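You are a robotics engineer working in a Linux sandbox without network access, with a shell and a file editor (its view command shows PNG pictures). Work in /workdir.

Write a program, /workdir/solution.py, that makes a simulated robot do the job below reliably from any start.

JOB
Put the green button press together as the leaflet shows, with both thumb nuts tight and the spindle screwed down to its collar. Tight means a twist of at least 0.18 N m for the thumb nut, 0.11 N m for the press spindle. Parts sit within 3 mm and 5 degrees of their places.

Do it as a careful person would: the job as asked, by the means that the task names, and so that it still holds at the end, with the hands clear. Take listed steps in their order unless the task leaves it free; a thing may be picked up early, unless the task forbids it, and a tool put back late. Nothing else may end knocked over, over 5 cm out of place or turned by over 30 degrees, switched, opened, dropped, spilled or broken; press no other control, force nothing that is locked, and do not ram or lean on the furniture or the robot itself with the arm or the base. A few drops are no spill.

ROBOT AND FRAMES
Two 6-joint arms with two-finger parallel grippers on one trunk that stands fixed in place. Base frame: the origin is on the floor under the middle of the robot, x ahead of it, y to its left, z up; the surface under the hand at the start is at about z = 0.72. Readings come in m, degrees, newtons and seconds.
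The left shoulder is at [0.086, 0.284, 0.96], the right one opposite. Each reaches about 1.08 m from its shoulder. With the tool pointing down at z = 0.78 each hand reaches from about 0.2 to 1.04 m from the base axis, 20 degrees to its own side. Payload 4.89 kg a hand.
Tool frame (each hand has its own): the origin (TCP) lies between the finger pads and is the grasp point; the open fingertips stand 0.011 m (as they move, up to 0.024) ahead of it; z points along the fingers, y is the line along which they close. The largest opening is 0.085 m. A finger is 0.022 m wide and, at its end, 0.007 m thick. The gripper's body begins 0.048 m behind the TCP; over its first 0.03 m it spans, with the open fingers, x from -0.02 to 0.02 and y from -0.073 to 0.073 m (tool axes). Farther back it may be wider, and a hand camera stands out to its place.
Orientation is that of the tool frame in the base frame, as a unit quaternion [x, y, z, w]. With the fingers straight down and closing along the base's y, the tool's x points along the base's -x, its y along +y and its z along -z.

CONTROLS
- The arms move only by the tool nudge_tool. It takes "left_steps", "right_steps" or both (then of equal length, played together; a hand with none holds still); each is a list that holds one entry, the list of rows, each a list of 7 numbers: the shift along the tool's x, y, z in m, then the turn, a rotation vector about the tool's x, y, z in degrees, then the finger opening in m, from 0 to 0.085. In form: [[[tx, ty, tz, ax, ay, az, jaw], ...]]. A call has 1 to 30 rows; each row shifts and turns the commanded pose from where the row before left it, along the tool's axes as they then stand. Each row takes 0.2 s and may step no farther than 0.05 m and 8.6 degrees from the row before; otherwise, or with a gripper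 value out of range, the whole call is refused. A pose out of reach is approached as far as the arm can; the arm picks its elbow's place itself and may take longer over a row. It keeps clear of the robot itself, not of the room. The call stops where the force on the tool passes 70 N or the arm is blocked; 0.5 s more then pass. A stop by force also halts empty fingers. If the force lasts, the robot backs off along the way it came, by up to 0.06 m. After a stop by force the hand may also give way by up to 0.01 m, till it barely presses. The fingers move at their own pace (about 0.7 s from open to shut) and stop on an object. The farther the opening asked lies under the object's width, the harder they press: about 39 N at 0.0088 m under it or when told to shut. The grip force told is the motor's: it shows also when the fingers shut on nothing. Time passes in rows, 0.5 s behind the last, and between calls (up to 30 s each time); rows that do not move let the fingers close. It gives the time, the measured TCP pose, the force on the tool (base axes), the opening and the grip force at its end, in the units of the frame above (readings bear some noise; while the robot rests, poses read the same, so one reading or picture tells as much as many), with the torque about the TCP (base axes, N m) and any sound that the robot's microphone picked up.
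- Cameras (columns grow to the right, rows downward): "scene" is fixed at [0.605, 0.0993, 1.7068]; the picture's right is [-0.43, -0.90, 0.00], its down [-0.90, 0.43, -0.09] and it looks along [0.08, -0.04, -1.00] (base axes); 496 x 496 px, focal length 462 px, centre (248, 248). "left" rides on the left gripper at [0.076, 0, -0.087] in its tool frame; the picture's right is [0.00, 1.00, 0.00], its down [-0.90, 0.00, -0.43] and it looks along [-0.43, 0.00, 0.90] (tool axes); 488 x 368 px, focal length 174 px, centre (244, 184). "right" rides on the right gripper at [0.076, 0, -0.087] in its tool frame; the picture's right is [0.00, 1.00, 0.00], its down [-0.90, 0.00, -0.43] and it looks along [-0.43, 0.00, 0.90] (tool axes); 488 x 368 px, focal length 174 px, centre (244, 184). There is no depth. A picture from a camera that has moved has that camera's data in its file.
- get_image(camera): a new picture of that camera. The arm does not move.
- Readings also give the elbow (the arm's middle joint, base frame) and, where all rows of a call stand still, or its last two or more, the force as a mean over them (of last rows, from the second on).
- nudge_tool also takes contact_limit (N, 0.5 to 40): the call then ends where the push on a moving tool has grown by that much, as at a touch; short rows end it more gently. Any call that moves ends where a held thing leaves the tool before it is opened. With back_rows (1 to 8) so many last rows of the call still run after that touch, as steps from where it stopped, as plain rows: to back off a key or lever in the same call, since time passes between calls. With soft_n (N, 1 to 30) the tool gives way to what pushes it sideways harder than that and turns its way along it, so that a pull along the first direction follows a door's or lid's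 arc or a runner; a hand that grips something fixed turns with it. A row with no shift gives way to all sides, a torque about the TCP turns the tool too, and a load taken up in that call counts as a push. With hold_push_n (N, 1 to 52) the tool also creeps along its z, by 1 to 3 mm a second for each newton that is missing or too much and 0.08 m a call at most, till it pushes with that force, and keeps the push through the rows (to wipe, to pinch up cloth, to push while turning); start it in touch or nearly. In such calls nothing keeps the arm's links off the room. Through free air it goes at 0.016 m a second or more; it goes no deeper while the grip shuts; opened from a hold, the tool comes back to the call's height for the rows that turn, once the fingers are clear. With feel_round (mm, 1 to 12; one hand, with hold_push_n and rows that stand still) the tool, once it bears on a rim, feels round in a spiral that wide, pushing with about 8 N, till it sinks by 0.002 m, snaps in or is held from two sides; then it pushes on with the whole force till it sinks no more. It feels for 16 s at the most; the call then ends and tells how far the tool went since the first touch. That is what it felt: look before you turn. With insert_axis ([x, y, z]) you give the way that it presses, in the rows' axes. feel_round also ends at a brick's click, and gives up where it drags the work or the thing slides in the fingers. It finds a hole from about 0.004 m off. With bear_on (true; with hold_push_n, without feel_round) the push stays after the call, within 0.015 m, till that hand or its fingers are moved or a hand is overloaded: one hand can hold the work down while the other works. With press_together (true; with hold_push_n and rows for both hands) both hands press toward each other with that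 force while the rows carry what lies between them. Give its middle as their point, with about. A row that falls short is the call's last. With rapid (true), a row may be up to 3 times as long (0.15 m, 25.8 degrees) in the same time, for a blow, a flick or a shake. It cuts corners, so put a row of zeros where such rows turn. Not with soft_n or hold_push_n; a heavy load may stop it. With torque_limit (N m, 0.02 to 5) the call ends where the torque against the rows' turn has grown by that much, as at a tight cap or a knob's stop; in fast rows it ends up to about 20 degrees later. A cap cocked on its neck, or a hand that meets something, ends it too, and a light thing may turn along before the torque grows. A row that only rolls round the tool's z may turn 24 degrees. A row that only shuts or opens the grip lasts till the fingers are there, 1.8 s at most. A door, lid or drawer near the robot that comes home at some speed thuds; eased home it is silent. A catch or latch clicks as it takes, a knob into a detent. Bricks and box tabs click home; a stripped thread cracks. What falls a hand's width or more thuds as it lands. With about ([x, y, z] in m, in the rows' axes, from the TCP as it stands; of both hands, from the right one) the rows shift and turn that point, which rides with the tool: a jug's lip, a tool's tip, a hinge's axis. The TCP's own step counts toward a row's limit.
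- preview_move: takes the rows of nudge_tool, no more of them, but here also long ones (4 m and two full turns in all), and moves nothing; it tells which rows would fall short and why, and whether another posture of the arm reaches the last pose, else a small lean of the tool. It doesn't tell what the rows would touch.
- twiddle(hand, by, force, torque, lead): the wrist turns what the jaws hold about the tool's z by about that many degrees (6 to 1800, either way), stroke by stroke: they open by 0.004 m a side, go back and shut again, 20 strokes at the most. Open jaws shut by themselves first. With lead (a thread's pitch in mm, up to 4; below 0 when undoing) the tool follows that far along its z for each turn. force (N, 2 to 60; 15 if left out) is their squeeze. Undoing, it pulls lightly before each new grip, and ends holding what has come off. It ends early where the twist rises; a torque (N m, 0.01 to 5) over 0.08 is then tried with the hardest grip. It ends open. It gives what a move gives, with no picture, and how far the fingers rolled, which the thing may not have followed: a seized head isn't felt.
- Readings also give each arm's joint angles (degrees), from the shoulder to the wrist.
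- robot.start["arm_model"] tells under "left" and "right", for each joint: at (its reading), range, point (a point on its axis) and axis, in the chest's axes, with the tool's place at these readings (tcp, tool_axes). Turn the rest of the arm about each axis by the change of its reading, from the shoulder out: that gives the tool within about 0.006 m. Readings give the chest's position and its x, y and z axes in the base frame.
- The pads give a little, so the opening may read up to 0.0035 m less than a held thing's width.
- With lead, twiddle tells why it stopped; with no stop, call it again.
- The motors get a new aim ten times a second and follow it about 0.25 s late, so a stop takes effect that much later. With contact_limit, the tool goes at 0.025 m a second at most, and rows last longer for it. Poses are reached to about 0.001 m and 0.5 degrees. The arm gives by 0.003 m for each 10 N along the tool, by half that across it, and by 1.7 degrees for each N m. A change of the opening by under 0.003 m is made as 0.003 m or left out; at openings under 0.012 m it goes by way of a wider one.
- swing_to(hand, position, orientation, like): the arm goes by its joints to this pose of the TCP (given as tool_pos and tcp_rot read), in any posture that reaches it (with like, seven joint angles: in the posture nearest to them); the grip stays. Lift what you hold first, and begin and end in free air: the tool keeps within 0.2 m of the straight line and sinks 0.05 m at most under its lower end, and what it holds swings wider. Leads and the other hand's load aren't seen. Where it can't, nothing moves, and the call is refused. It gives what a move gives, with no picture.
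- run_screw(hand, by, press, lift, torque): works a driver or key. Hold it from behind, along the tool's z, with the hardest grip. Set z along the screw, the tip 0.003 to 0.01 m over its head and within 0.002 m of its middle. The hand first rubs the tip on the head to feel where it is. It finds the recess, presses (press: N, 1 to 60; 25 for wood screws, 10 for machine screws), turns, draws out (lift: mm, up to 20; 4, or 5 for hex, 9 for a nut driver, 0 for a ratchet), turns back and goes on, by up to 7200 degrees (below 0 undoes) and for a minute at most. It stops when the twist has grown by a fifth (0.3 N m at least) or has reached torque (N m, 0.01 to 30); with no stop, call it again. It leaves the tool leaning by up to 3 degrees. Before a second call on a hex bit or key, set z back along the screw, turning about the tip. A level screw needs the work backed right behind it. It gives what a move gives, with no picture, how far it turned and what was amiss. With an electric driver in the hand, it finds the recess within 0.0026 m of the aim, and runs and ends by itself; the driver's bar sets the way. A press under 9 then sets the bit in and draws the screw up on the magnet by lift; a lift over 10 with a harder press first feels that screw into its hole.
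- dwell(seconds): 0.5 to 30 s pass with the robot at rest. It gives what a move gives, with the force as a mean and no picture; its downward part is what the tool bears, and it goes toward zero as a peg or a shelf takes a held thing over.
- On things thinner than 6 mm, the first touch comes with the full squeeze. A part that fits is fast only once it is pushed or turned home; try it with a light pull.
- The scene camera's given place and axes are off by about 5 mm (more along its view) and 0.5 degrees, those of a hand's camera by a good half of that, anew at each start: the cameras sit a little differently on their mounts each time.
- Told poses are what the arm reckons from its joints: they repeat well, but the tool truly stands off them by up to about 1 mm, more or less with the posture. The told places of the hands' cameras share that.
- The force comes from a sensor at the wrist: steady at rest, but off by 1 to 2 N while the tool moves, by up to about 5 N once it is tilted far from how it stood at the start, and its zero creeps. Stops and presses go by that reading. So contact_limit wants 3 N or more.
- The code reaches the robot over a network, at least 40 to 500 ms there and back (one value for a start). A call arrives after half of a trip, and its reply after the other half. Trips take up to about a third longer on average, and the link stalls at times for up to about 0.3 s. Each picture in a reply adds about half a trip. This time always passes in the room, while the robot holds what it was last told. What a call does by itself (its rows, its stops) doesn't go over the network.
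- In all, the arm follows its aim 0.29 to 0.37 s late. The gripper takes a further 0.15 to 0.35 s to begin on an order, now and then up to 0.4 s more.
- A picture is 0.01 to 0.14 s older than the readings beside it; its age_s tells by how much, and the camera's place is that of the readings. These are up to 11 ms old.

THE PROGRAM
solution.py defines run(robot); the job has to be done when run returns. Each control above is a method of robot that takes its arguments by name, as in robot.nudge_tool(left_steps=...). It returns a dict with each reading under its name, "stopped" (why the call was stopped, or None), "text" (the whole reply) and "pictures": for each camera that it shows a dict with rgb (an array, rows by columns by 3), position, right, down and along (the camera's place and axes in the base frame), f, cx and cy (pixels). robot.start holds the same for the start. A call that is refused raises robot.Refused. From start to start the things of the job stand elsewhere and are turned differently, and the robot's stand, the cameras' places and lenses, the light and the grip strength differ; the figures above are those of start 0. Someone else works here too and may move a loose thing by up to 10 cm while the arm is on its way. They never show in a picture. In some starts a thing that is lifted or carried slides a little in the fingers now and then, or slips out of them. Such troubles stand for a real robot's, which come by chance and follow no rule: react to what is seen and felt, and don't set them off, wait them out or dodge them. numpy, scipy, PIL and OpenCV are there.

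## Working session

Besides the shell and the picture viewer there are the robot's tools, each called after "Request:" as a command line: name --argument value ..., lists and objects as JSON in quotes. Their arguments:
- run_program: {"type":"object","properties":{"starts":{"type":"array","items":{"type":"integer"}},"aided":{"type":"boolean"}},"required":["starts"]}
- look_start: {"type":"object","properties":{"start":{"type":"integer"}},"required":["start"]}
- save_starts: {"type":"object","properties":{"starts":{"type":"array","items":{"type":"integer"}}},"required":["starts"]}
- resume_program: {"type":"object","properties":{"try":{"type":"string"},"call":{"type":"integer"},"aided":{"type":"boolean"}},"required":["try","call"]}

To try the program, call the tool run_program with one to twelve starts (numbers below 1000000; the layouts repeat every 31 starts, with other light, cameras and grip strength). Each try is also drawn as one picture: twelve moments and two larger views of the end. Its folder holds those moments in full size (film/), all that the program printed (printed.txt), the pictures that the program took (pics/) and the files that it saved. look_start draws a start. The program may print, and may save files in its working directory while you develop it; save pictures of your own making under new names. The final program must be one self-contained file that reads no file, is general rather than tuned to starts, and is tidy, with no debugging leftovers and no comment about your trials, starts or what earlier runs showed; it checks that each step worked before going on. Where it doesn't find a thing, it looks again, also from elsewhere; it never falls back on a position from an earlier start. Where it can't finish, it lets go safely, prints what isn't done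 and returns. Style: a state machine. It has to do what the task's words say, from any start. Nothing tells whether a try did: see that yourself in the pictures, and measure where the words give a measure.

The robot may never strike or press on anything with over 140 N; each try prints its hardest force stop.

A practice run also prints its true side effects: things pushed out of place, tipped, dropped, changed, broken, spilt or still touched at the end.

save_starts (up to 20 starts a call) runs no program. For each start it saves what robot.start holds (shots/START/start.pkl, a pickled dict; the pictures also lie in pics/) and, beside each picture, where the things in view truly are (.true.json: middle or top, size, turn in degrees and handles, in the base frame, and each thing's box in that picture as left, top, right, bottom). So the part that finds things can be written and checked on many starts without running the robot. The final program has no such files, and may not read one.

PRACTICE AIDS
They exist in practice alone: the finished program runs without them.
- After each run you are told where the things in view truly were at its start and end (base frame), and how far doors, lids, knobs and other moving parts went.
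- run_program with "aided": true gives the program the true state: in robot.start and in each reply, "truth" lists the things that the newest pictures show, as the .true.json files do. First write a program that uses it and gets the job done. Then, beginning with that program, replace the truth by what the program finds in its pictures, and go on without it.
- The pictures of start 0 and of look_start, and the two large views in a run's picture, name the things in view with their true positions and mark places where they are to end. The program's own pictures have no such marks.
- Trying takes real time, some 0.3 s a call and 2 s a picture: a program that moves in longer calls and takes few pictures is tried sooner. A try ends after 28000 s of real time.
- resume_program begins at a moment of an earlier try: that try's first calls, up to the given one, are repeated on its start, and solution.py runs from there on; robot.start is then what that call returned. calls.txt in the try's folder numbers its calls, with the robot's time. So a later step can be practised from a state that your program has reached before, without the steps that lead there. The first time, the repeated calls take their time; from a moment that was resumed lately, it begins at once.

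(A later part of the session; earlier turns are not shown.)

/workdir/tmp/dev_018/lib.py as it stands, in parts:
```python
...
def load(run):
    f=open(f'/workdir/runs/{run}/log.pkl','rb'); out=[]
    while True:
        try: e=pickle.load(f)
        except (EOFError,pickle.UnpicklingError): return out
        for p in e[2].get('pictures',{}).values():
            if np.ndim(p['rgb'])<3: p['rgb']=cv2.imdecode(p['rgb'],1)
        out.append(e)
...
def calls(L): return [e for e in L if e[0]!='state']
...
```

```bash
cd /workdir; cat dev/p5_job.py
```

```text
# ---------------------------------------------------------------- the job

class Step:
    """Where a part goes: along the base, and the heights (mm) of its underside.

    It meets the press at entry and is home at home. A threaded part is set down at start and then turned
    down at pitch till it takes the twist, and snug degrees more. A plain part may be let go up to drop
    above its home.
    """

    def __init__(self, part, along, entry, home, drop=0, start=None, pitch=0, twist=0, snug=0, host=None):
        self.part, self.host, self.twist, self.snug = part, host, twist, snug
        self.along, self.entry, self.home, self.drop, self.pitch = np.array([along, entry, home, drop, pitch]) / 1000
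        self.start = self.home if start is None else start / 1000


STEPS = [Step(LOWER_DIE, 0, 22, 12),
         Step(RING, 0, 46, 36, host=LOWER_DIE),
         *[Step(SPRING, x, 135.5, 22, drop=12) for x in POSTS],
         Step(RAM, 0, 135.5, 74, drop=30),
         Step(UPPER_DIE, 0, 86, 62, drop=6, host=RAM),
         Step(BRIDGE, 0, 135.5, 112),
         *[Step(NUT, x, 135.5, 128, start=134.5, pitch=1.25, twist=0.21, snug=45) for x in POSTS],
         Step(SPINDLE, 0, 132, 98, start=110, pitch=3, twist=0.2, host=BRIDGE)]

FIRST_LOOKS = [(0.72, 0.19, -20, 12), (0.6, 0.1, 0, 0), (0.8, 0.3, -40, 15), (0.5, 0.3, 0, 0)]
SURVEY = [(-0.14, 0.17, 0, 0), (0.07, 0.19, 0, 15), (0, 0.01, -90, 0), (-0.01, 0, 50, 0)]
WIDER_SURVEY = [(-0.2, 0.03, 0, 0), (-0.1, 0.3, 0, 0), (0.12, 0.3, 0, 25), (0.12, 0.08, 0, 25), (0, 0.15, 90, 0)]
IN_HAND = np.array([2e-3, 2e-4, 2e-3, 0.005, 0.06, 0.005])
ON_PRESS = np.array([1.5e-3, 1.5e-3, 2e-4, 0.02, 0.02, 0.02])


class Job:
    """The state machine. Each state is a method that returns the next state, or None at the end."""

    def __init__(self, robot):
        self.robot, readings = robot, dict(robot.start)
        self.hands = [Hand(robot, readings, side) for side in ("left", "right")]
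        self.hand = self.hands[0]
        self.views = [View(robot.start["pictures"][h.side], h.mount, h.pose, OPEN) for h in self.hands]
        self.base, self.bench = None, None
        self.fixtures, self.loose, self.mounted = [], [], []
        self.thing, self.plan, self.direct, self.tight = None, None, True, False
        self.setbacks = 0

    def run(self):
        state = self.find_base
        while state:
            try:
                state = state()
            except (Trouble, self.robot.Refused) as trouble:
                self.note(trouble)
                state = None if state == self.give_up else self.recover
            if state and self.setbacks > 8:
                state, self.setbacks = self.give_up, 0

    def note(self, setback):
        print(f"Setback: {setback}.")
        self.setbacks += 1

    # What is known, and moves that many states share.

    @property
    def step(self):
        return STEPS[len(self.mounted)]

    def known(self, but=None):
        return [t for t in [self.base, *self.fixtures, *self.mounted, *self.loose] if t and t is not but]

    def planner(self, but=None, fine=False):
        return Planner(self.hands, self.known(but), fine)

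    def missing(self):
        parts = [step.part for step in STEPS[len(self.mounted):]]
        for thing in self.loose:
            parts.remove(thing.shape)
        return parts

    def seat(self, step, height):
        """The pose of a step's part at a height, centred on the part that takes it."""
        pose = self.base.pose @ Pose((step.along, 0, height))
        host = next((t for t in self.mounted if t.shape is step.host), None)
        return Pose((*host.pose.p[:2], pose.p[2]), pose.R) if host else pose

    def on_press(self):
        step = self.step
        return Place(self.seat(step, step.start), step.entry - step.start + 0.008, step.drop)

    def forget(self, thing):
        self.loose = [t for t in self.loose if t is not thing]

    def use(self, hand):
        """Makes room for a hand by parking the other one."""
        for other in self.hands:
            if other is not hand:
                self.park(other)
        self.hand = hand

    def park(self, hand):
        if gap(hand.aim.p, hand.rest.p) > 0.01:
            hand.move(*self.planner().route(hand, hand.rest))

    def look_from(self, pose):
        hand = self.hand
        if not hand.load:
            hand.jaw = OPEN
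        hand.move(*self.planner().route(hand, pose))
        return hand.look()

    def look_round(self, spots):
        """Pictures from both hands, at spots (ahead, aside, yaw, lean) about the base."""
        views = []
        for hand in sorted(self.hands, key=lambda h: h is not self.hand):
            self.use(hand)
            views += [self.look_from(self.bench @ Pose((ahead, hand.sign * aside, 0.19),
                                                       tool_axes(hand.sign * yaw, lean)))
                      for ahead, aside, yaw, lean in spots]
        return views

    def look_aside(self, pose):
        """Pictures from beside a pose and from over it."""
        back, side = (turn(Z, heading(pose.R[:, 1]) + a)[:, 0] for a in (-90, 0))
        side *= math.copysign(1, side @ (self.hand.shoulder - pose.p))
        return [self.look_from(pose.shifted(0.04 * back + 0.06 * side)), self.look_from(pose)]

    def follow_press(self, views):
        """Finds the base anew, near where it was, and takes the mounted parts along."""
        held = [Thing(self.hand.load.shape, v.tool @ self.hand.load.pose) for v in views if self.hand.load]
        if held:
            views = [v.without([t]) for v, t in zip(views, held)]
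        base = fit(BASE, self.base.pose, views, self.known(self.base), reaches=(5, 3, 2, 1.5, 1.5))
        if base.match < 0.4:
            found = search([BASE], views, [], self.base.pose.p, 0.13, blur=1.0)
            if not found:
                raise Trouble("the base is not where it was")
            base = found[0]
            if base.pose.angle_to(self.base.pose) > 90:
                base.pose = base.pose @ Pose(R=turn(Z, 180))
        shift = base.pose @ self.base.pose.inverse()
        for thing in self.mounted:
            thing.pose = shift @ thing.pose
        self.base.pose, self.base.match = base.pose, base.match

    def see_hold(self, view):
        """Looks whether the part has slid in the fingers, and if so how it is held now."""
        load = self.hand.load
        seen = fit(load.shape, load.pose, [view.from_tool()], freedom=IN_HAND, reaches=(6, 4, 2, 1.5, 1.5))
        if seen.match < 0.8 * load.shape.sure:
            raise Trouble(f"the {load.shape.name} has shifted in the fingers")
        if np.linalg.norm(seen.middle - load.middle) > 0.0025 or seen.pose.angle_to(load.pose) > 3.5:
            load.pose = seen.pose

    def back_off(self, height):
        """Straight up, as far as the arm reaches."""
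        hand = self.hand
        poses = [hand.aim.shifted(h * Z) for h in np.arange(height, 0, -0.005)]
        hand.move(next((p for p in poses if hand.posture(p)[0] > 0.002), hand.aim))

    def let_go(self, rise):
        self.hand.load = None
        self.hand.set_jaw(self.hand.span + Planner.PLAY)
        self.back_off(rise)

    # The states.

    def find_base(self):
        for x, y, yaw, lean in FIRST_LOOKS:
            for hand in self.hands:
                hand.move(Pose((x, hand.sign * max(y, 0.19), TABLE + 0.31), tool_axes(hand.sign * yaw, lean)))
                self.views.append(hand.look())
            found = search([BASE], self.views, [], (0.75, 0), 0.33, blur=1.5)
            if found:
                self.base = found[0]
                self.bench = Pose(self.base.pose.p, turn(Z, wrap(heading(self.base.pose.R[:, 1]), 180)))
                self.fixtures = search([LEAFLET] * 2, self.views, [], self.bench.p, 0.7, cell=0.005)
                return self.survey
        print("The press base was not found.")
        return self.give_up

    def survey(self):
        views = self.look_round(SURVEY)
        calibrate([self.base], views)
        if fit(BASE, self.base.pose, views).match < 0.55:
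            self.base, self.views = None, views
            raise Trouble("what was taken for the base is not it")
        self.fixtures = search([LEAFLET] * 2, self.views + views, [self.base], self.bench.p, 0.7, cell=0.005)
        found = search([BLOCK] + self.missing(), self.views[2:] + views, self.known(), self.bench.p, 0.42)
        calibrate([self.base] + [t for t in found if t.match > 0.65], views, reaches=(2, 1.5, 1.5))
        self.fixtures += [t for t in found if t.shape is BLOCK]
        self.loose = [t for t in found if t.shape is not BLOCK]
        return self.choose

    def seek(self):
        """Looks for the missing parts all over the table, however they may lie."""
        views = []
        for spots in (SURVEY, WIDER_SURVEY):
            views += self.look_round(spots)
            self.follow_press(views)
            self.loose += search(self.missing(), views, self.known(), self.bench.p, 0.48, fallen=True)
            if any(t.shape is self.step.part for t in self.loose):
                return self.choose
        self.loose = []
        raise Trouble(f"the {self.step.part.name} was not found")

    def choose(self):
        """Plans the next step: straight to the press, or else by way of a better place on the table."""
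        if len(self.mounted) == len(STEPS):
            return self.finish
        things = [t for t in self.loose if t.shape is self.step.part]
        if not things:
            return self.seek
        for fine, thing in itertools.product((False, True), things):
            planner, part = self.planner(thing, fine), thing.shape
            picks = planner.picks(thing)
            press = [self.on_press()] if thing.rests_as_usual() else []
            for place in itertools.chain(press, planner.free_places(part, self.bench)):
                self.plan = planner.transfer(picks, part, place)
                if self.plan:
                    self.thing, self.direct = thing, any(place is p for p in press)
                    return self.approach
        raise Trouble(f"no hand can take the {self.step.part.name} where it lies")

    def approach(self):
        """Looks at the part from right above its grip: it may have been moved."""
        thing, pick = self.thing, self.plan.pick
        self.use(self.plan.hand)
        hand, planner = self.hand, self.planner()
        over = pick.tool.shifted(pick.rise * Z)
        hand.jaw = OPEN if gripper(OPEN).room(over, planner.points) > 0.01 else pick.opening
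        hand.move(*planner.route(hand, over), over)
        seen = fit(thing.shape, thing.pose, [hand.look()], self.known(thing), reaches=(4, 3, 2, 1.5, 1.5))
        if seen.match < 0.8 * thing.shape.sure:
            raise Trouble(f"the {thing.shape.name} is not where it was")
        shift = seen.pose @ thing.pose.inverse()
        thing.pose = seen.pose
        self.plan = self.plan._replace(pick=pick._replace(tool=shift @ pick.tool, part=shift @ pick.part))
        return self.grasp

    def grasp(self):
        hand, thing, pick = self.hand, self.thing, self.plan.pick
        hand.jaw = pick.opening
        hand.settle_at(pick.tool.shifted(pick.rise * Z), within=0.001)
        if hand.lower(pick.tool.p[2], 8) > 0.002:
            raise Trouble(f"something is in the way of the {thing.shape.name}")
        hand.close_on(thing.shape, self.plan.grip.width)
        held, centred = hand.pose.inverse() @ pick.part, self.plan.grip.pose.inverse()
        hand.load = Thing(thing.shape, Pose((held.p[0], centred.p[1], held.p[2]), centred.R))
        self.loose.remove(thing)
        self.back_off(pick.rise)
        return self.carry if self.direct else self.set_down

    def carry(self):
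        """Brings the part over the press, and sees how both truly stand."""
        hand, load, put = self.hand, self.hand.load, self.plan.put
        views = self.look_aside(upright(put.tool, 40).shifted(put.rise * Z))
        self.see_hold(views[-1])
        self.follow_press(views)
        grip = Grip(0, load.pose.inverse(), hand.span)
        put = self.planner(fine=True).put(hand, grip, load.shape, self.on_press())
        if not put:
            raise Trouble(f"the {load.shape.name} cannot reach its seat as it is held")
        self.plan = self.plan._replace(put=put)
        return self.insert

    def insert(self):
        """Lowers the part into its seat, and feels round for the way in where it meets a rim."""
        hand, step, put = self.hand, self.step, self.plan.put
        over = put.tool.shifted(put.rise * Z)
        hand.move(*self.planner().route(hand, over))
        hand.settle_at(over)
        felt, left, enough = 0, math.inf, np.clip((step.entry - step.start - step.drop) / 2, 0.0025, 0.006)
        while left > enough:
            before, left = left, hand.lower(put.tool.p[2] - 0.002, 4) - 0.002
            if left > max(enough, before - 0.001):
                felt += 1
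                if felt > 2:
                    raise Trouble(f"the {step.part.name} does not go in")
                hand.play([hand.aim] * 2, hold_push_n=8, feel_round=4, insert_axis=[*map(float, -hand.aim.R[2])])
                left = hand.pose.p[2] - put.tool.p[2]
        self.thing, self.tight = Thing(step.part, self.seat(step, step.start)), False
        self.let_go(put.rise + 0.01)
        return self.tighten if step.pitch else self.check

    def tighten(self):
        """Turns a threaded part down stroke by stroke, till it takes the twist."""
        step, thing = self.step, self.thing
        self.loose.append(thing)
        stroke = self.planner(thing).stroke(thing)
        if not stroke:
            raise Trouble(f"no hand can turn the {step.part.name}")
        self.use(stroke.hand)
        hand, width = self.hand, step.part.width
        height = thing.pose.p[2] - TABLE

        def tool(angle, height):
            return Pose(self.seat(step, max(height, step.home)).p, turn(Z, stroke.yaw - angle)) @ stroke.grip

        self.follow_press(self.look_aside(tool(0, height + 0.03)))
        hand.jaw = width + Planner.PLAY
        hand.settle_at(tool(0, height + 0.03))
        if hand.lower(tool(0, height).p[2], 8) > 0.002:
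            raise Trouble(f"something is in the way of the {step.part.name}")
        lead, slow = step.pitch / 360, False
        while height > step.home - 2.5 * step.pitch:
            hand.close_on(step.part, width)
            angles = np.arange(1.5, 46, 1.5) if slow else np.arange(7.5, stroke.sweep + 1, 7.5)
            resists = hand.play([tool(a, height - lead * a) for a in angles], torque_limit=step.twist)
            turned = wrap(heading(tool(90, height).R[:, 1]) - heading(hand.aim.R[:, 1])) + 90
            height -= lead * turned
            if slow and resists:
                hand.play([tool(turned + a, height) for a in np.arange(1.5, step.snug + 1, 1.5)])
                break
            slow = bool(resists)
            hand.set_jaw(width + 0.008)
            hand.play([tool(a, height) for a in np.linspace(turned, 0, 2 + int(abs(turned) / 7.5))[1:]])
        else:
            raise Trouble(f"the {step.part.name} does not get tight")
        hand.set_jaw(width + 0.008)
        self.tight = True
        self.back_off(0.03)
        return self.check

    def check(self):
        """Looks whether the part is home, or else where on the press it stands."""
        step, hand = self.step, self.hand
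        self.forget(self.thing)
        seat = self.seat(step, step.entry)
        views = self.look_aside(upright(Pose(seat.p + 0.04 * Z, hand.aim.R), 40))
        self.follow_press(views)
        fits = [fit(step.part, self.seat(step, height), views, self.known(), ON_PRESS)
                for height in np.arange(step.home, step.entry + 0.002, 0.004)]
        seen = max(fits, key=lambda t: t.match + 0.1 * (t is fits[0]))
        if seen.match < 0.8 * step.part.sure:
            return self.look_near
        home = self.seat(step, step.home)
        sits = np.linalg.norm(seen.pose.p - home.p) < 0.0027 and seen.pose.tilt() < 4
        self.thing = seen
        if sits and (self.tight or not step.pitch):
            self.mounted.append(Thing(step.part, Pose((*seen.pose.p[:2], home.p[2]), home.R)))
            self.setbacks, self.tight, self.thing = 0, False, None
            return self.choose
        self.note(f"the {step.part.name} is not home yet")
        if step.pitch:
            return self.tighten
        self.loose.append(seen)
        return self.choose

    def set_down(self):
        """Sets the part down on the table, to take it anew."""
        hand, load = self.hand, self.hand.load
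        planner, grip = self.planner(fine=True), Grip(0, load.pose.inverse(), hand.span)
        puts = (planner.put(hand, grip, load.shape, place) for place in planner.free_places(load.shape, self.bench))
        put = next(filter(None, puts), None)
        if not put:
            raise Trouble(f"there is no room to set the {load.shape.name} down")
        hand.move(*planner.route(hand, put.tool), put.tool.shifted(0.025 * Z))
        hand.lower(put.tool.p[2] - 0.006, 5)
        self.thing = Thing(load.shape, put.part)
        self.loose.append(self.thing)
        self.let_go(put.rise)
        return self.choose

    def recover(self):
        """Gets the hand free, and looks for the part again."""
        hand = self.hand
        if not hand.load:
            hand.set_jaw(max(hand.reading("width"), self.step.part.width) + 0.008)
        self.back_off(0.06)
        if hand.load:
            return self.set_down
        if not self.base:
            return self.find_base
        self.forget(self.thing)
        return self.check if gap(hand.pose.p, self.base.pose.p) < 0.1 else self.look_near

    def look_near(self):
        """Looks for the part on the table round the hand."""
        hand = self.hand
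        middle = hand.pose.p
        yaw = heading(middle - hand.shoulder)
        views = [self.look_from(Pose((*middle[:2], TABLE + 0.18), tool_axes(yaw + a, 10))) for a in (-50, 50)]
        self.loose += search([self.step.part], views, self.known(), middle, 0.2, fallen=True)
        return self.choose

    def finish(self):
        for hand in self.hands:
            self.park(hand)
        print("The press is put together.")

    def give_up(self):
        """Sets down what is held, and leaves the hands clear."""
        print("Not done:", ", ".join(step.part.name for step in STEPS[len(self.mounted):]))
        hand = self.hand
        if hand.load:
            hand.lower(TABLE, 5)
            self.let_go(0.06)
        for hand in self.hands:
            self.park(hand)


def run(robot):
    Job(robot).run()
```

```bash
cd /workdir; cat dev/spy.py dev/lib.py dev/show.sh; ls tmp; cat tmp/a8.py tmp/c6.py
```

```text
# ---- development only: log of all calls
import pickle as _pickle, time as _time, traceback as _tb
_log = open('log.txt', 'w')
def _say(*a): print(*a, file=_log, flush=True)
def _v(x, k=1000): return '(' + ' '.join(f'{v*k:.1f}' for v in np.ravel(x)) + ')'
class _Spy:
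    def __init__(s, robot):
        s.robot, s.start, s.Refused = robot, robot.start, robot.Refused
        s.last = dict(robot.start); s.f = open('log.pkl', 'wb'); s.n = 0
        s.dump('start', {}, robot.start)
    def dump(s, name, kw, r):
        d = dict(s.last); d['pictures'] = {k: dict(p, rgb=cv2.imencode('.png', np.asarray(p['rgb']))[1]) for k, p in r.get('pictures', {}).items()}
        _pickle.dump((name, kw, d), s.f); s.f.flush()
    def __getattr__(s, name):
        def call(**kw):
            r = getattr(s.robot, name)(**kw); s.n += 1
            s.last.update(r); s.dump(name, kw, r)
            opts = {k: v for k, v in kw.items() if not k.endswith('_steps') and k != 'insert_axis'}
            if name != 'get_image':
                h = 'left' if 'left_steps' in kw or kw.get('hand') == 'left' else 'right'
                snd = [l for l in r['text'].split('\n') if 'sound' in l.lower() or 'heard' in l.lower()]
                _say(f"    {s.n} t{r['time_s']:.0f} {h[0]} {len(kw.get(h+'_steps', [[]])[0])} {opts or ''} p{_v(r[h+'_tool_pos'])} F{_v(r[h+'_contact_force'],1)} M{np.round(r[h+'_moment'],2).tolist()} w{r[h+'_width']*1000:.1f}", (r['stopped'] or '')[:110], *snd)
            return r
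        return call
def _wrap(name):
    f = getattr(Job, name)
    def g(self):
        _say(f'== {name} call {self.robot.n} step {len(self.mounted)}')
        _pickle.dump(('state', name, dict(n=self.robot.n, things=[(t.shape.name, t.pose.p, t.pose.R, t.match) for t in self.known()], mounts=[h.mount.error for h in self.hands],
            load=self.hand.load and (self.hand.load.shape.name, self.hand.load.pose.p, self.hand.load.pose.R), mounted=len(self.mounted))), self.robot.f)
        try: return f(self)
        except Exception as e:
            _say('!! ', name, repr(e)); raise
    g.__name__ = name; setattr(Job, name, g)
for _n in 'find_base survey seek choose approach grasp carry insert tighten check set_down look_near recover finish give_up'.split():
    if hasattr(Job, _n): _wrap(_n)
_fit = fit
def fit(shape, pose, views, *a, **k):
    t = _fit(shape, pose, views, *a, **k)
    import sys
    who = sys._getframe(1).f_code.co_name
    if who == '<listcomp>' or who == '<genexpr>': who = sys._getframe(2).f_code.co_name
    if who != "search" and not (who == "check" and t.match < 0.3):
        _say(f'  fit[{who}] {shape.name} m{t.match:.2f} at{_v(t.middle)} d{_v(t.middle - pose(shape.height/2*Z))} r{_v(Rotation.from_matrix(t.pose.R @ pose.R.T).as_rotvec(degrees=True),1)}')
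    return t
_search = search
def search(shapes, *a, **k):
    f = _search(shapes, *a, **k)
    _say('  search', len(shapes), ' '.join(f'{t.shape.name}:{t.match:.2f}{_v(t.middle)}' for t in f))
    return f
_run = run
def run(robot):
    try: _run(_Spy(robot))
    except Exception: _say(_tb.format_exc()); print(_tb.format_exc()[-600:])
import pickle, json, glob, time, os, sys
for _p in sorted(glob.glob('/workdir/dev/p[0-9]_*.py')):
    exec(compile(open(_p).read(), _p, 'exec'))
np.set_printoptions(precision=2, suppress=True, linewidth=180)
def mkview(d, side, mount):
    tool=Pose(d[side+'_tool_pos'], Rotation.from_quat(d[side+'_tcp_rot']).as_matrix())
    return View(d['pictures'][side], mount, tool, d[side+'_width'])
def draw(view, things, scale=2, crop=None, mask=False, gain=1.0):
    im=cv2.resize(np.clip(view.rgb[:,:,::-1]*gain,0,255).astype(np.uint8),None,fx=scale,fy=scale,interpolation=cv2.INTER_CUBIC)
    if mask:
        m=cv2.resize(view.open,None,fx=scale,fy=scale,interpolation=cv2.INTER_NEAREST)
        cs,_=cv2.findContours(m,cv2.RETR_LIST,cv2.CHAIN_APPROX_NONE); cv2.drawContours(im,cs,-1,(255,255,0),1)
    for t in things:
        P,_,w=t.shape.edges(t.pose.inverse()(view.camera.p))
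        P=t.pose(P); px=view.project(P)[0]
        for p,ok in zip(px,view.shows(px)):
            if ok: cv2.circle(im,tuple(int(v) for v in ((p+0.5)*scale-0.5).round()),1,(255,0,255),-1)
    if crop is not None:
        c,h=crop; u,v=((view.project(np.array([c]))[0][0])*scale).astype(int)
        im=cv2.copyMakeBorder(im,h,h,h,h,0); u=int(np.clip(u,0,im.shape[1]-2*h)); v=int(np.clip(v,0,im.shape[0]-2*h)); im=im[v:v+2*h,u:u+2*h]
    return im
def tile(ims,n,path='/workdir/tmp/m.png'):
    ims=list(ims)
    while len(ims)%n: ims.append(np.zeros_like(ims[0]))
    cv2.imwrite(path,np.vstack([np.hstack(ims[i:i+n]) for i in range(0,len(ims),n)]))
def load(run):
    f=open(f'/workdir/runs/{run}/log.pkl','rb'); out=[]
    while True:
        try: e=pickle.load(f)
        except (EOFError,pickle.UnpicklingError): return out
        for p in e[2].get('pictures',{}).values():
            if np.ndim(p['rgb'])<3: p['rgb']=cv2.imdecode(p['rgb'],1)
        out.append(e)
def views_of(L, mounts):
    return [mkview(d,kw['camera'],mounts[kw['camera']]) for n,kw,d in L if n=='get_image']
def truth_of(s):
    T={}
    for k in (s%31,s%31+31):
      for h in ('scene','left','right'):
        p=f'/workdir/shots/{k}/pics/000_{h}.true.json'
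        if os.path.exists(p):
            for t in json.load(open(p))['things']: T[(t['name'],round(t['centre'][0],2),round(t['centre'][1],2))]=t
    return list(T.values())
def state_at(L,n):
    return [d for a,b,d in L if a=='state' and d['n']<=n][-1]
def calls(L): return [e for e in L if e[0]!='state']
SH={s.name:s for s in [BASE,BLOCK,LEAFLET,LOWER_DIE,RING,SPRING,RAM,UPPER_DIE,BRIDGE,NUT,SPINDLE]}
def things(st): return [Thing(SH[n],Pose(p,R),m) for n,p,R,m in st['things']]
def view_at(L,n):
    st=state_at(L,n); c=calls(L)[n]; side=c[1]['camera']; m=Mount(); m.correct(st['mounts'][side=='right'])
    return mkview(c[2],side,m)
#!/bin/sh
# show.sh RUN FROM TO : log lines between calls
awk -v a=$2 -v b=$3 '/^    [0-9]+ t/{n=$1} n>=a&&n<=b' /workdir/runs/$1/log.txt | sed 's/contact_limit/cl/; s/torque_limit/tl/; s/hold_push_n/hp/; s/ M\[[^]]*\]//; s/stopped in row/row/; s/: the force on the tool changed.*/ touch/; s/ ([a-z]* hand)//; s/^ *//' | cut -c1-${4:-170}
a1.py
a10.py
a2.py
a3.py
a4.py
a5.py
a6.py
a7.py
a8.py
a9.py
b1.py
c1.py
c2.py
c3.py
c4.py
c5.py
c6.py
c7.py
clean.py
dev_018
found.pkl
lay.py
m.png
m0.png
m1.png
m2.png
m4.png
o1
o2
sol_013.py
t1.py
z.png
exec(open('/workdir/dev/lib.py').read())
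rd=pickle.load(open('/workdir/shots/0/start.pkl','rb'))
class R: start=rd
def job_for(s,spin=None):
    J=Job(R); T=truth_of(s); things=[]
    for t in T:
        if t['name'] in SH and not any(q.shape.name==t['name'] and gap(q.middle,t['centre'])<0.015 for q in things):
            sh=SH[t['name']]; yaw=spin if sh is SPINDLE else t['yaw']
            things.append(Thing(sh,Pose((*t['centre'][:2],TABLE),turn(Z,yaw))@sh.rests[0]))
    if not any(t.shape is BASE for t in things):
        things.append(Thing(BASE,Pose({9:(.835,-.075,.72),20:(.785,.025,.72),21:(.835,.025,.72),28:(.935,.025,.72)}.get(s,(.8,0,.72)),turn(Z,90))))
    J.base=b=[t for t in things if t.shape is BASE][0]
    J.bench=F=Pose(b.pose.p,turn(Z,wrap(heading(b.pose.R[:,1]),180)))
    J.fixtures=[Thing(LEAFLET,F@Pose((0.16 if s==28 else 0.195,0.02,0))@LEAFLET.rests[0])]+[t for t in things if t.shape is BLOCK]
    J.loose=[t for t in things if t.shape not in (BASE,BLOCK)]
    return J
tl=lambda r:round(r.tool.tilt(-Z))
def step(J):
    out=''
    for k in range(5):
        try: st=J.choose()
        except Trouble: return out+'FAIL'
        if st.__name__=='seek': return 'none'
        tr=J.plan; out+=f"{tr.hand.side[0]}{tl(tr.pick)}/{tl(tr.put)}:{tr.cost:.1f}"+('' if tr.grip.width==J.thing.shape.width else f'w{tr.grip.width*1000:.0f}')
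        J.thing.pose=tr.put.part
        if J.direct: return out
        out+='>'
    return out+'LOOP'
def advance(J):
    p=J.step.part; c=[t for t in J.loose if t.shape is p]
    if c: J.forget(J.thing if J.thing in c else c[0])
    J.mounted.append(Thing(p,J.seat(J.step,J.step.home)))
if __name__=='__main__':
  for a in sys.argv[1:]:
    s,_,spin=a.partition(':'); J=job_for(int(s),float(spin or 0)); out=[]; t0=time.time()
    for k in range(10):
        out.append(step(J) if not spin or k==9 else ''); advance(J)
    print(a,*out,round(time.time()-t0),flush=True)
__name__='x'; exec(open('/workdir/tmp/a8.py').read())
def job_at(run,n):
    L=load(run); st=state_at(L,n); T=things(st); J=Job(R)
    J.base=T[0]; J.bench=Pose(J.base.pose.p,turn(Z,wrap(heading(J.base.pose.R[:,1]),180)))
    J.fixtures=[t for t in T if t.shape in (LEAFLET,BLOCK)]; rest=[t for t in T[1:] if t not in J.fixtures]
    J.mounted=rest[:st['mounted']]; J.loose=rest[st['mounted']:]
    return J
if len(sys.argv)<2:
  J=job_at('018_start17',200)
  while len(J.mounted)<9: advance(J)
  print([(t.shape.name,t.pose.p*1000,t.middle*1000,t.pose.R[:,2]) for t in J.loose+J.fixtures])
  t0=time.time(); print(step(J),time.time()-t0)
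  print([(t['name'],t['centre'],t['yaw']) for t in truth_of(28)])
  J=job_for(28,0); step(J); advance(J)
  ring=[t for t in J.loose if t.shape is RING][0]; P=J.planner(ring,True)
  res=[]
  for g in RING.grips(True):
    for h in J.hands:
      for sp in RING.spins(True):
        pose=ring.pose@sp; tool=pose@g.pose
        if tool.tilt(-Z)>70: continue
        s0,roll=h.posture(tool)
        if s0<-0.003 or roll>170: continue
        s1=h.posture(tool.shifted(0.06*Z))[0]
        rooms=[gripper(round(g.width+0.013,3)).room(tool.shifted(k*0.06*Z),P.near(pose.p)) for k in (0,0.3,0.65,1)]
        res.append((min(min(rooms),s0-0.003,s1-0.003),h.side,round(tool.tilt(-Z)),round(heading(tool.R[:,2])),round(roll),round(s0*1000),round(s1*1000),np.round(np.array(rooms)*1000,1),g.cost))
  for r in sorted(res,key=lambda r:-r[0])[:12]: print(r)
```

```bash
cd /workdir; cat > tmp/d1.py <<'E'
exec(open('/workdir/dev/lib.py').read())
for run,name in (('018_start20','lower die'),('018_start19','die spring')):
    L=calls(load(run)); last=None
    for n,(a,kw,d) in enumerate(L):
        if a=='get_image':
            for t in d.get('truth',[]) if isinstance(d.get('truth'),list) else d['truth']['things']:
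                if t['name']==name:
                    k=str({k:v for k,v in t.items() if 'box' not in k})
                    if k!=last and (n<5 or n>40) and n<200 and name=='lower die': print(run,n,k)
                    last=k
E
python3 tmp/d1.py | head -20; grep -h -B1 -A1 "left the tool" runs/01[2-8]*/log.txt | cut -c1-200 | head -60
```

```text
018_start20 2 {'name': 'lower die', 'centre': [0.897, -0.038, 0.737], 'size': [0.034, 0.034, 0.034], 'yaw': -94.0, 'tilt': 0, 'foot_top_z': [0.72, 0.754]}
    47 t115 l 1  p(784.4 25.4 771.3) F(0.2 0.5 1.0) M[0.05, -0.05, 0.02] w33.9 
    48 t117 l 4  p(784.2 25.4 830.7) F(-0.3 -0.3 -0.1) M[0.04, -0.05, 0.03] w0.0 stopped in row 4 (left hand): the held thing left the tool; the commanded pose is now the measured one
!!  grasp Trouble('the lower die slipped out of the fingers')
--
    33 t75 r 4  p(827.2 73.7 912.4) F(-0.6 0.1 -2.3) M[-0.02, -0.05, 0.0] w33.4 
    34 t77 r 5  p(827.7 74.0 791.6) F(-0.9 0.4 0.1) M[-0.08, -0.07, -0.03] w0.0 stopped in row 5 (right hand): the held thing left the tool; the commanded pose is now the measured one
!!  insert Trouble('the lower die slipped out of the fingers')
--
== carry call 112 step 4
    113 t212 l 14  p(872.4 217.7 902.7) F(-0.2 0.6 -0.6) M[-0.11, -0.03, -0.01] w0.0 stopped in row 6 (left hand): the held thing left the tool; the commanded pose is now the measured one heard: thud
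!!  carry Trouble('the ram plate slipped out of the fingers')
--
    115 t251 l 1  p(799.8 227.6 746.5) F(-0.6 0.9 0.1) M[-0.12, -0.09, 0.0] w36.1 
    116 t252 l 4  p(799.9 227.3 806.2) F(-0.4 0.6 -0.1) M[-0.1, -0.06, -0.01] w0.0 stopped in row 4 (left hand): the held thing left the tool; the commanded pose is now the measured one
!!  grasp Trouble('the ram plate slipped out of the fingers')
--
== carry call 66 step 2
    67 t129 r 11  p(710.2 -56.3 934.9) F(0.8 0.9 0.0) M[-0.13, 0.13, -0.02] w0.0 stopped in row 7 (right hand): the held thing left the tool; the commanded pose is now the measured one heard: thud
!!  carry Trouble('the die spring slipped out of the fingers')
--
== carry call 29 step 0
    30 t78 l 20  p(880.1 -9.1 914.0) F(0.6 -2.0 0.3) M[0.27, 0.04, 0.11] w0.0 stopped in row 6 (left hand): the held thing left the tool; the commanded pose is now the measured one heard: thud
!!  carry Trouble('the lower die slipped out of the fingers')
```

```bash
cd /workdir; cat > tmp/d1.py <<'E'
exec(open('/workdir/dev/lib.py').read())
L=calls(load('018_start20'))
for n,(a,kw,d) in enumerate(L):
    if a=='get_image' and 28<n<60:
        print(n,[t for t in (d['truth'] if isinstance(d['truth'],list) else d['truth']['things']) if t['name']=='lower die'], len(d['truth']))
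print(L[2][2]['truth'])
print(L[30][2]['text'])
E
python3 tmp/d1.py | cut -c1-1500; cat runs/018_start20/printed.txt | tail; ls runs/018_start20
```

```text
34 [{'name': 'lower die', 'centre': [0.879, -0.046, 0.737], 'size': [0.034, 0.034, 0.034], 'yaw': -53.0, 'tilt': 90, 'foot_top_z': [0.715, 0.759]}] 16
36 [{'name': 'lower die', 'centre': [0.879, -0.046, 0.737], 'size': [0.034, 0.034, 0.034], 'yaw': -53.0, 'tilt': 90, 'foot_top_z': [0.715, 0.759]}] 16
38 [{'name': 'lower die', 'centre': [0.879, -0.046, 0.737], 'size': [0.034, 0.034, 0.034], 'yaw': -53.0, 'tilt': 90, 'foot_top_z': [0.715, 0.759]}] 13
40 [{'name': 'lower die', 'centre': [0.879, -0.046, 0.737], 'size': [0.034, 0.034, 0.034], 'yaw': -53.0, 'tilt': 90, 'foot_top_z': [0.715, 0.759]}] 14
42 [{'name': 'lower die', 'centre': [0.879, -0.046, 0.737], 'size': [0.034, 0.034, 0.034], 'yaw': -53.0, 'tilt': 90, 'foot_top_z': [0.715, 0.759]}] 15
44 [{'name': 'lower die', 'centre': [0.879, -0.046, 0.737], 'size': [0.034, 0.034, 0.034], 'yaw': -53.0, 'tilt': 90, 'foot_top_z': [0.715, 0.759]}] 16
47 [{'name': 'lower die', 'centre': [0.879, -0.046, 0.737], 'size': [0.034, 0.034, 0.034], 'yaw': -53.0, 'tilt': 90, 'foot_top_z': [0.715, 0.759]}] 16
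49 [{'name': 'lower die', 'centre': [0.879, -0.046, 0.737], 'size': [0.034, 0.034, 0.034], 'yaw': -53.0, 'tilt': 90, 'foot_top_z': [0.715, 0.759]}] 16
51 [{'name': 'lower die', 'centre': [0.879, -0.046, 0.737], 'size': [0.034, 0.034, 0.034], 'yaw': -53.0, 'tilt': 90, 'foot_top_z': [0.715, 0.759]}] 16
53 [{'name': 'lower die', 'centre': [0.879, -0.046, 0.737], 'size': [0.034, 0.034, 0.034], 'yaw': -53.0, 'tilt': 90, 'foot_top_z': [0.715, 0.759]}] 16
55 [{'name': 'lower die', 'centre': [0.879, -0.046, 0.737], 'size': [0.034, 0.034, 0.034], 'yaw': -53.0, 'tilt': 90, 'foot_top_z': [0.715, 0.759]}] 13
57 [{'name': 'lower die', 'centre': [0.879, -0.046, 0.737], 'size': [0.034, 0.034, 0.034], 'yaw': -53.0, 'tilt': 90, 'foot_top_z': [0.715, 0.759]}] 16
59 [{'name': 'lower die', 'centre': [0.879, -0.046, 0.737], 'size': [0.034, 0.034, 0.034], 'yaw': -53.0, 'tilt': 90, 'foot_top_z': [0.715, 0.759]}] 16
[{'name': 'lower die', 'centre': [0.897, -0.038, 0.737], 'size': [0.034, 0.034, 0.034], 'yaw': -94.0, 'tilt': 0, 'foot_top_z': [0.72, 0.754]}, {'name': 'die ring', 'centre': [0.661, -0.144, 0.731], 'size': [0.038, 0.038, 0.022], 'yaw': 163.0, 'tilt': 0, 'foot_top_z': [0.72, 0.742]}, {'name': 'die spring', 'centre': [0.668, 0.17, 0.746], 'size': [0.024, 0.024, 0.052], 'yaw': -41.0, 'tilt': 0, 'foot_top_z': [0.72, 0.772]}, {'name': 'die spring', 'centre': [0.634, 0.301, 0.746], 'size': [0.024, 0.024, 0.052], 'yaw': 145.0, 'tilt': 0, 'foot_top_z': [0.72, 0.772]}, {'name': 'ram plate', 'centre': [0.76, 0.214, 0.726], 'size': [0.16, 0.036, 0.012], 'yaw': -83.0, 'tilt': 0, 'foot_top_z': [0.72, 0.732]}, {'name': 'upper die', 'centre': [0.77, -0.197, 0.737], 'size': [0.03, 0.03, 0.034], 'yaw': -28.0, 'tilt': 0, 'foot_top_z': [0.72, 0.754]}, {'name': 'press bridge', 'centre': [0.896, 0.229,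 0.73], 'size': [0.16, 0.036, 0.02], 'yaw': -64.0, 'tilt': 0, 'foot_top_z': [0.72, 0.74]}, {'name': 'thumb nut', 'centre': [1.036, -0.218, 0.727], 'size': [0.03, 0.03, 0.015], 'yaw': -134.0, 'tilt': 0, 'foot_top_z': [0.72, 0.735]}, {'name': 'thumb nut', 'centre': [0.719, -0.256, 0.727], 'size': [0.03, 0.03, 0.015], 'yaw': 168.0, 'tilt': 0, 'foot_top_z': [0.72, 0.735]}, {'name': 'press spindle', 'centre': [0.901, 0.062, 0.736], 'size': [0.047, 0.047, 0.076], 'yaw': 50.0, 'tilt': 72, 'foot_top_z': [0.702, 0.77]}, {'name': 'press base', 'centre': [0.785, 0.025, 0.788], 'size': [0.176, 0.09, 0.136], 'ya
time_s: 78.2
left_tool_pos: [0.8801, -0.0091, 0.914]
left_tcp_rot: [0.4, 0.86, -0.138, 0.287]
left_contact_force: [0.6, -2.0, 0.3]
left_moment: [0.27, 0.04, 0.11]
left_width: 0.0
left_gripper_force: 23.1
left_joint angles: [13.8, 52.9, 0.0, 61.3, 145.4, 68.7, -30.2]
left_elbow: [0.388, 0.3331, 1.216]
right_tool_pos: [0.4204, -0.4498, 1.0202]
right_tcp_rot: [0.0, 1.0, -0.001, 0.001]
right_contact_force: [-0.3, 0.1, -0.5]
right_moment: [-0.03, -0.02, -0.02]
right_width: 0.0852
right_gripper_force: 0.1
right_joint angles: [-26.4, -19.9, 0.0, 124.3, 104.6, 90.1, -26.4]
right_elbow: [-0.0659, -0.349, 1.3601]
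left joints allow a turn about the tool's z of: [140.0, -200.0]
chest position: [0.0001, 0.0, 0.96]
chest axes: [[1.0, 0.0, 0.0], [0.0, 1.0, 0.0], [0.0, 0.0, 1.0]]
heard: thud
stopped in row 6 (left hand): the held thing left the tool; the commanded pose is now the measured one
Setback: the lower die slipped out of the fingers.
Setback: the lower die was not found.
Setback: the lower die is not where it was.
Setback: the lower die was not found.
Setback: the lower die is not where it was.
Setback: the lower die was not found.
Setback: the lower die is not where it was.
Setback: the lower die was not found.
Setback: the lower die is not where it was.
Not done: lower die, die ring, die spring, die spring, ram plate, upper die, press bridge, thumb nut, thumb nut, press spindle
calls.txt
film
film.png
log.pkl
log.txt
pics
printed.txt
solution.py
```

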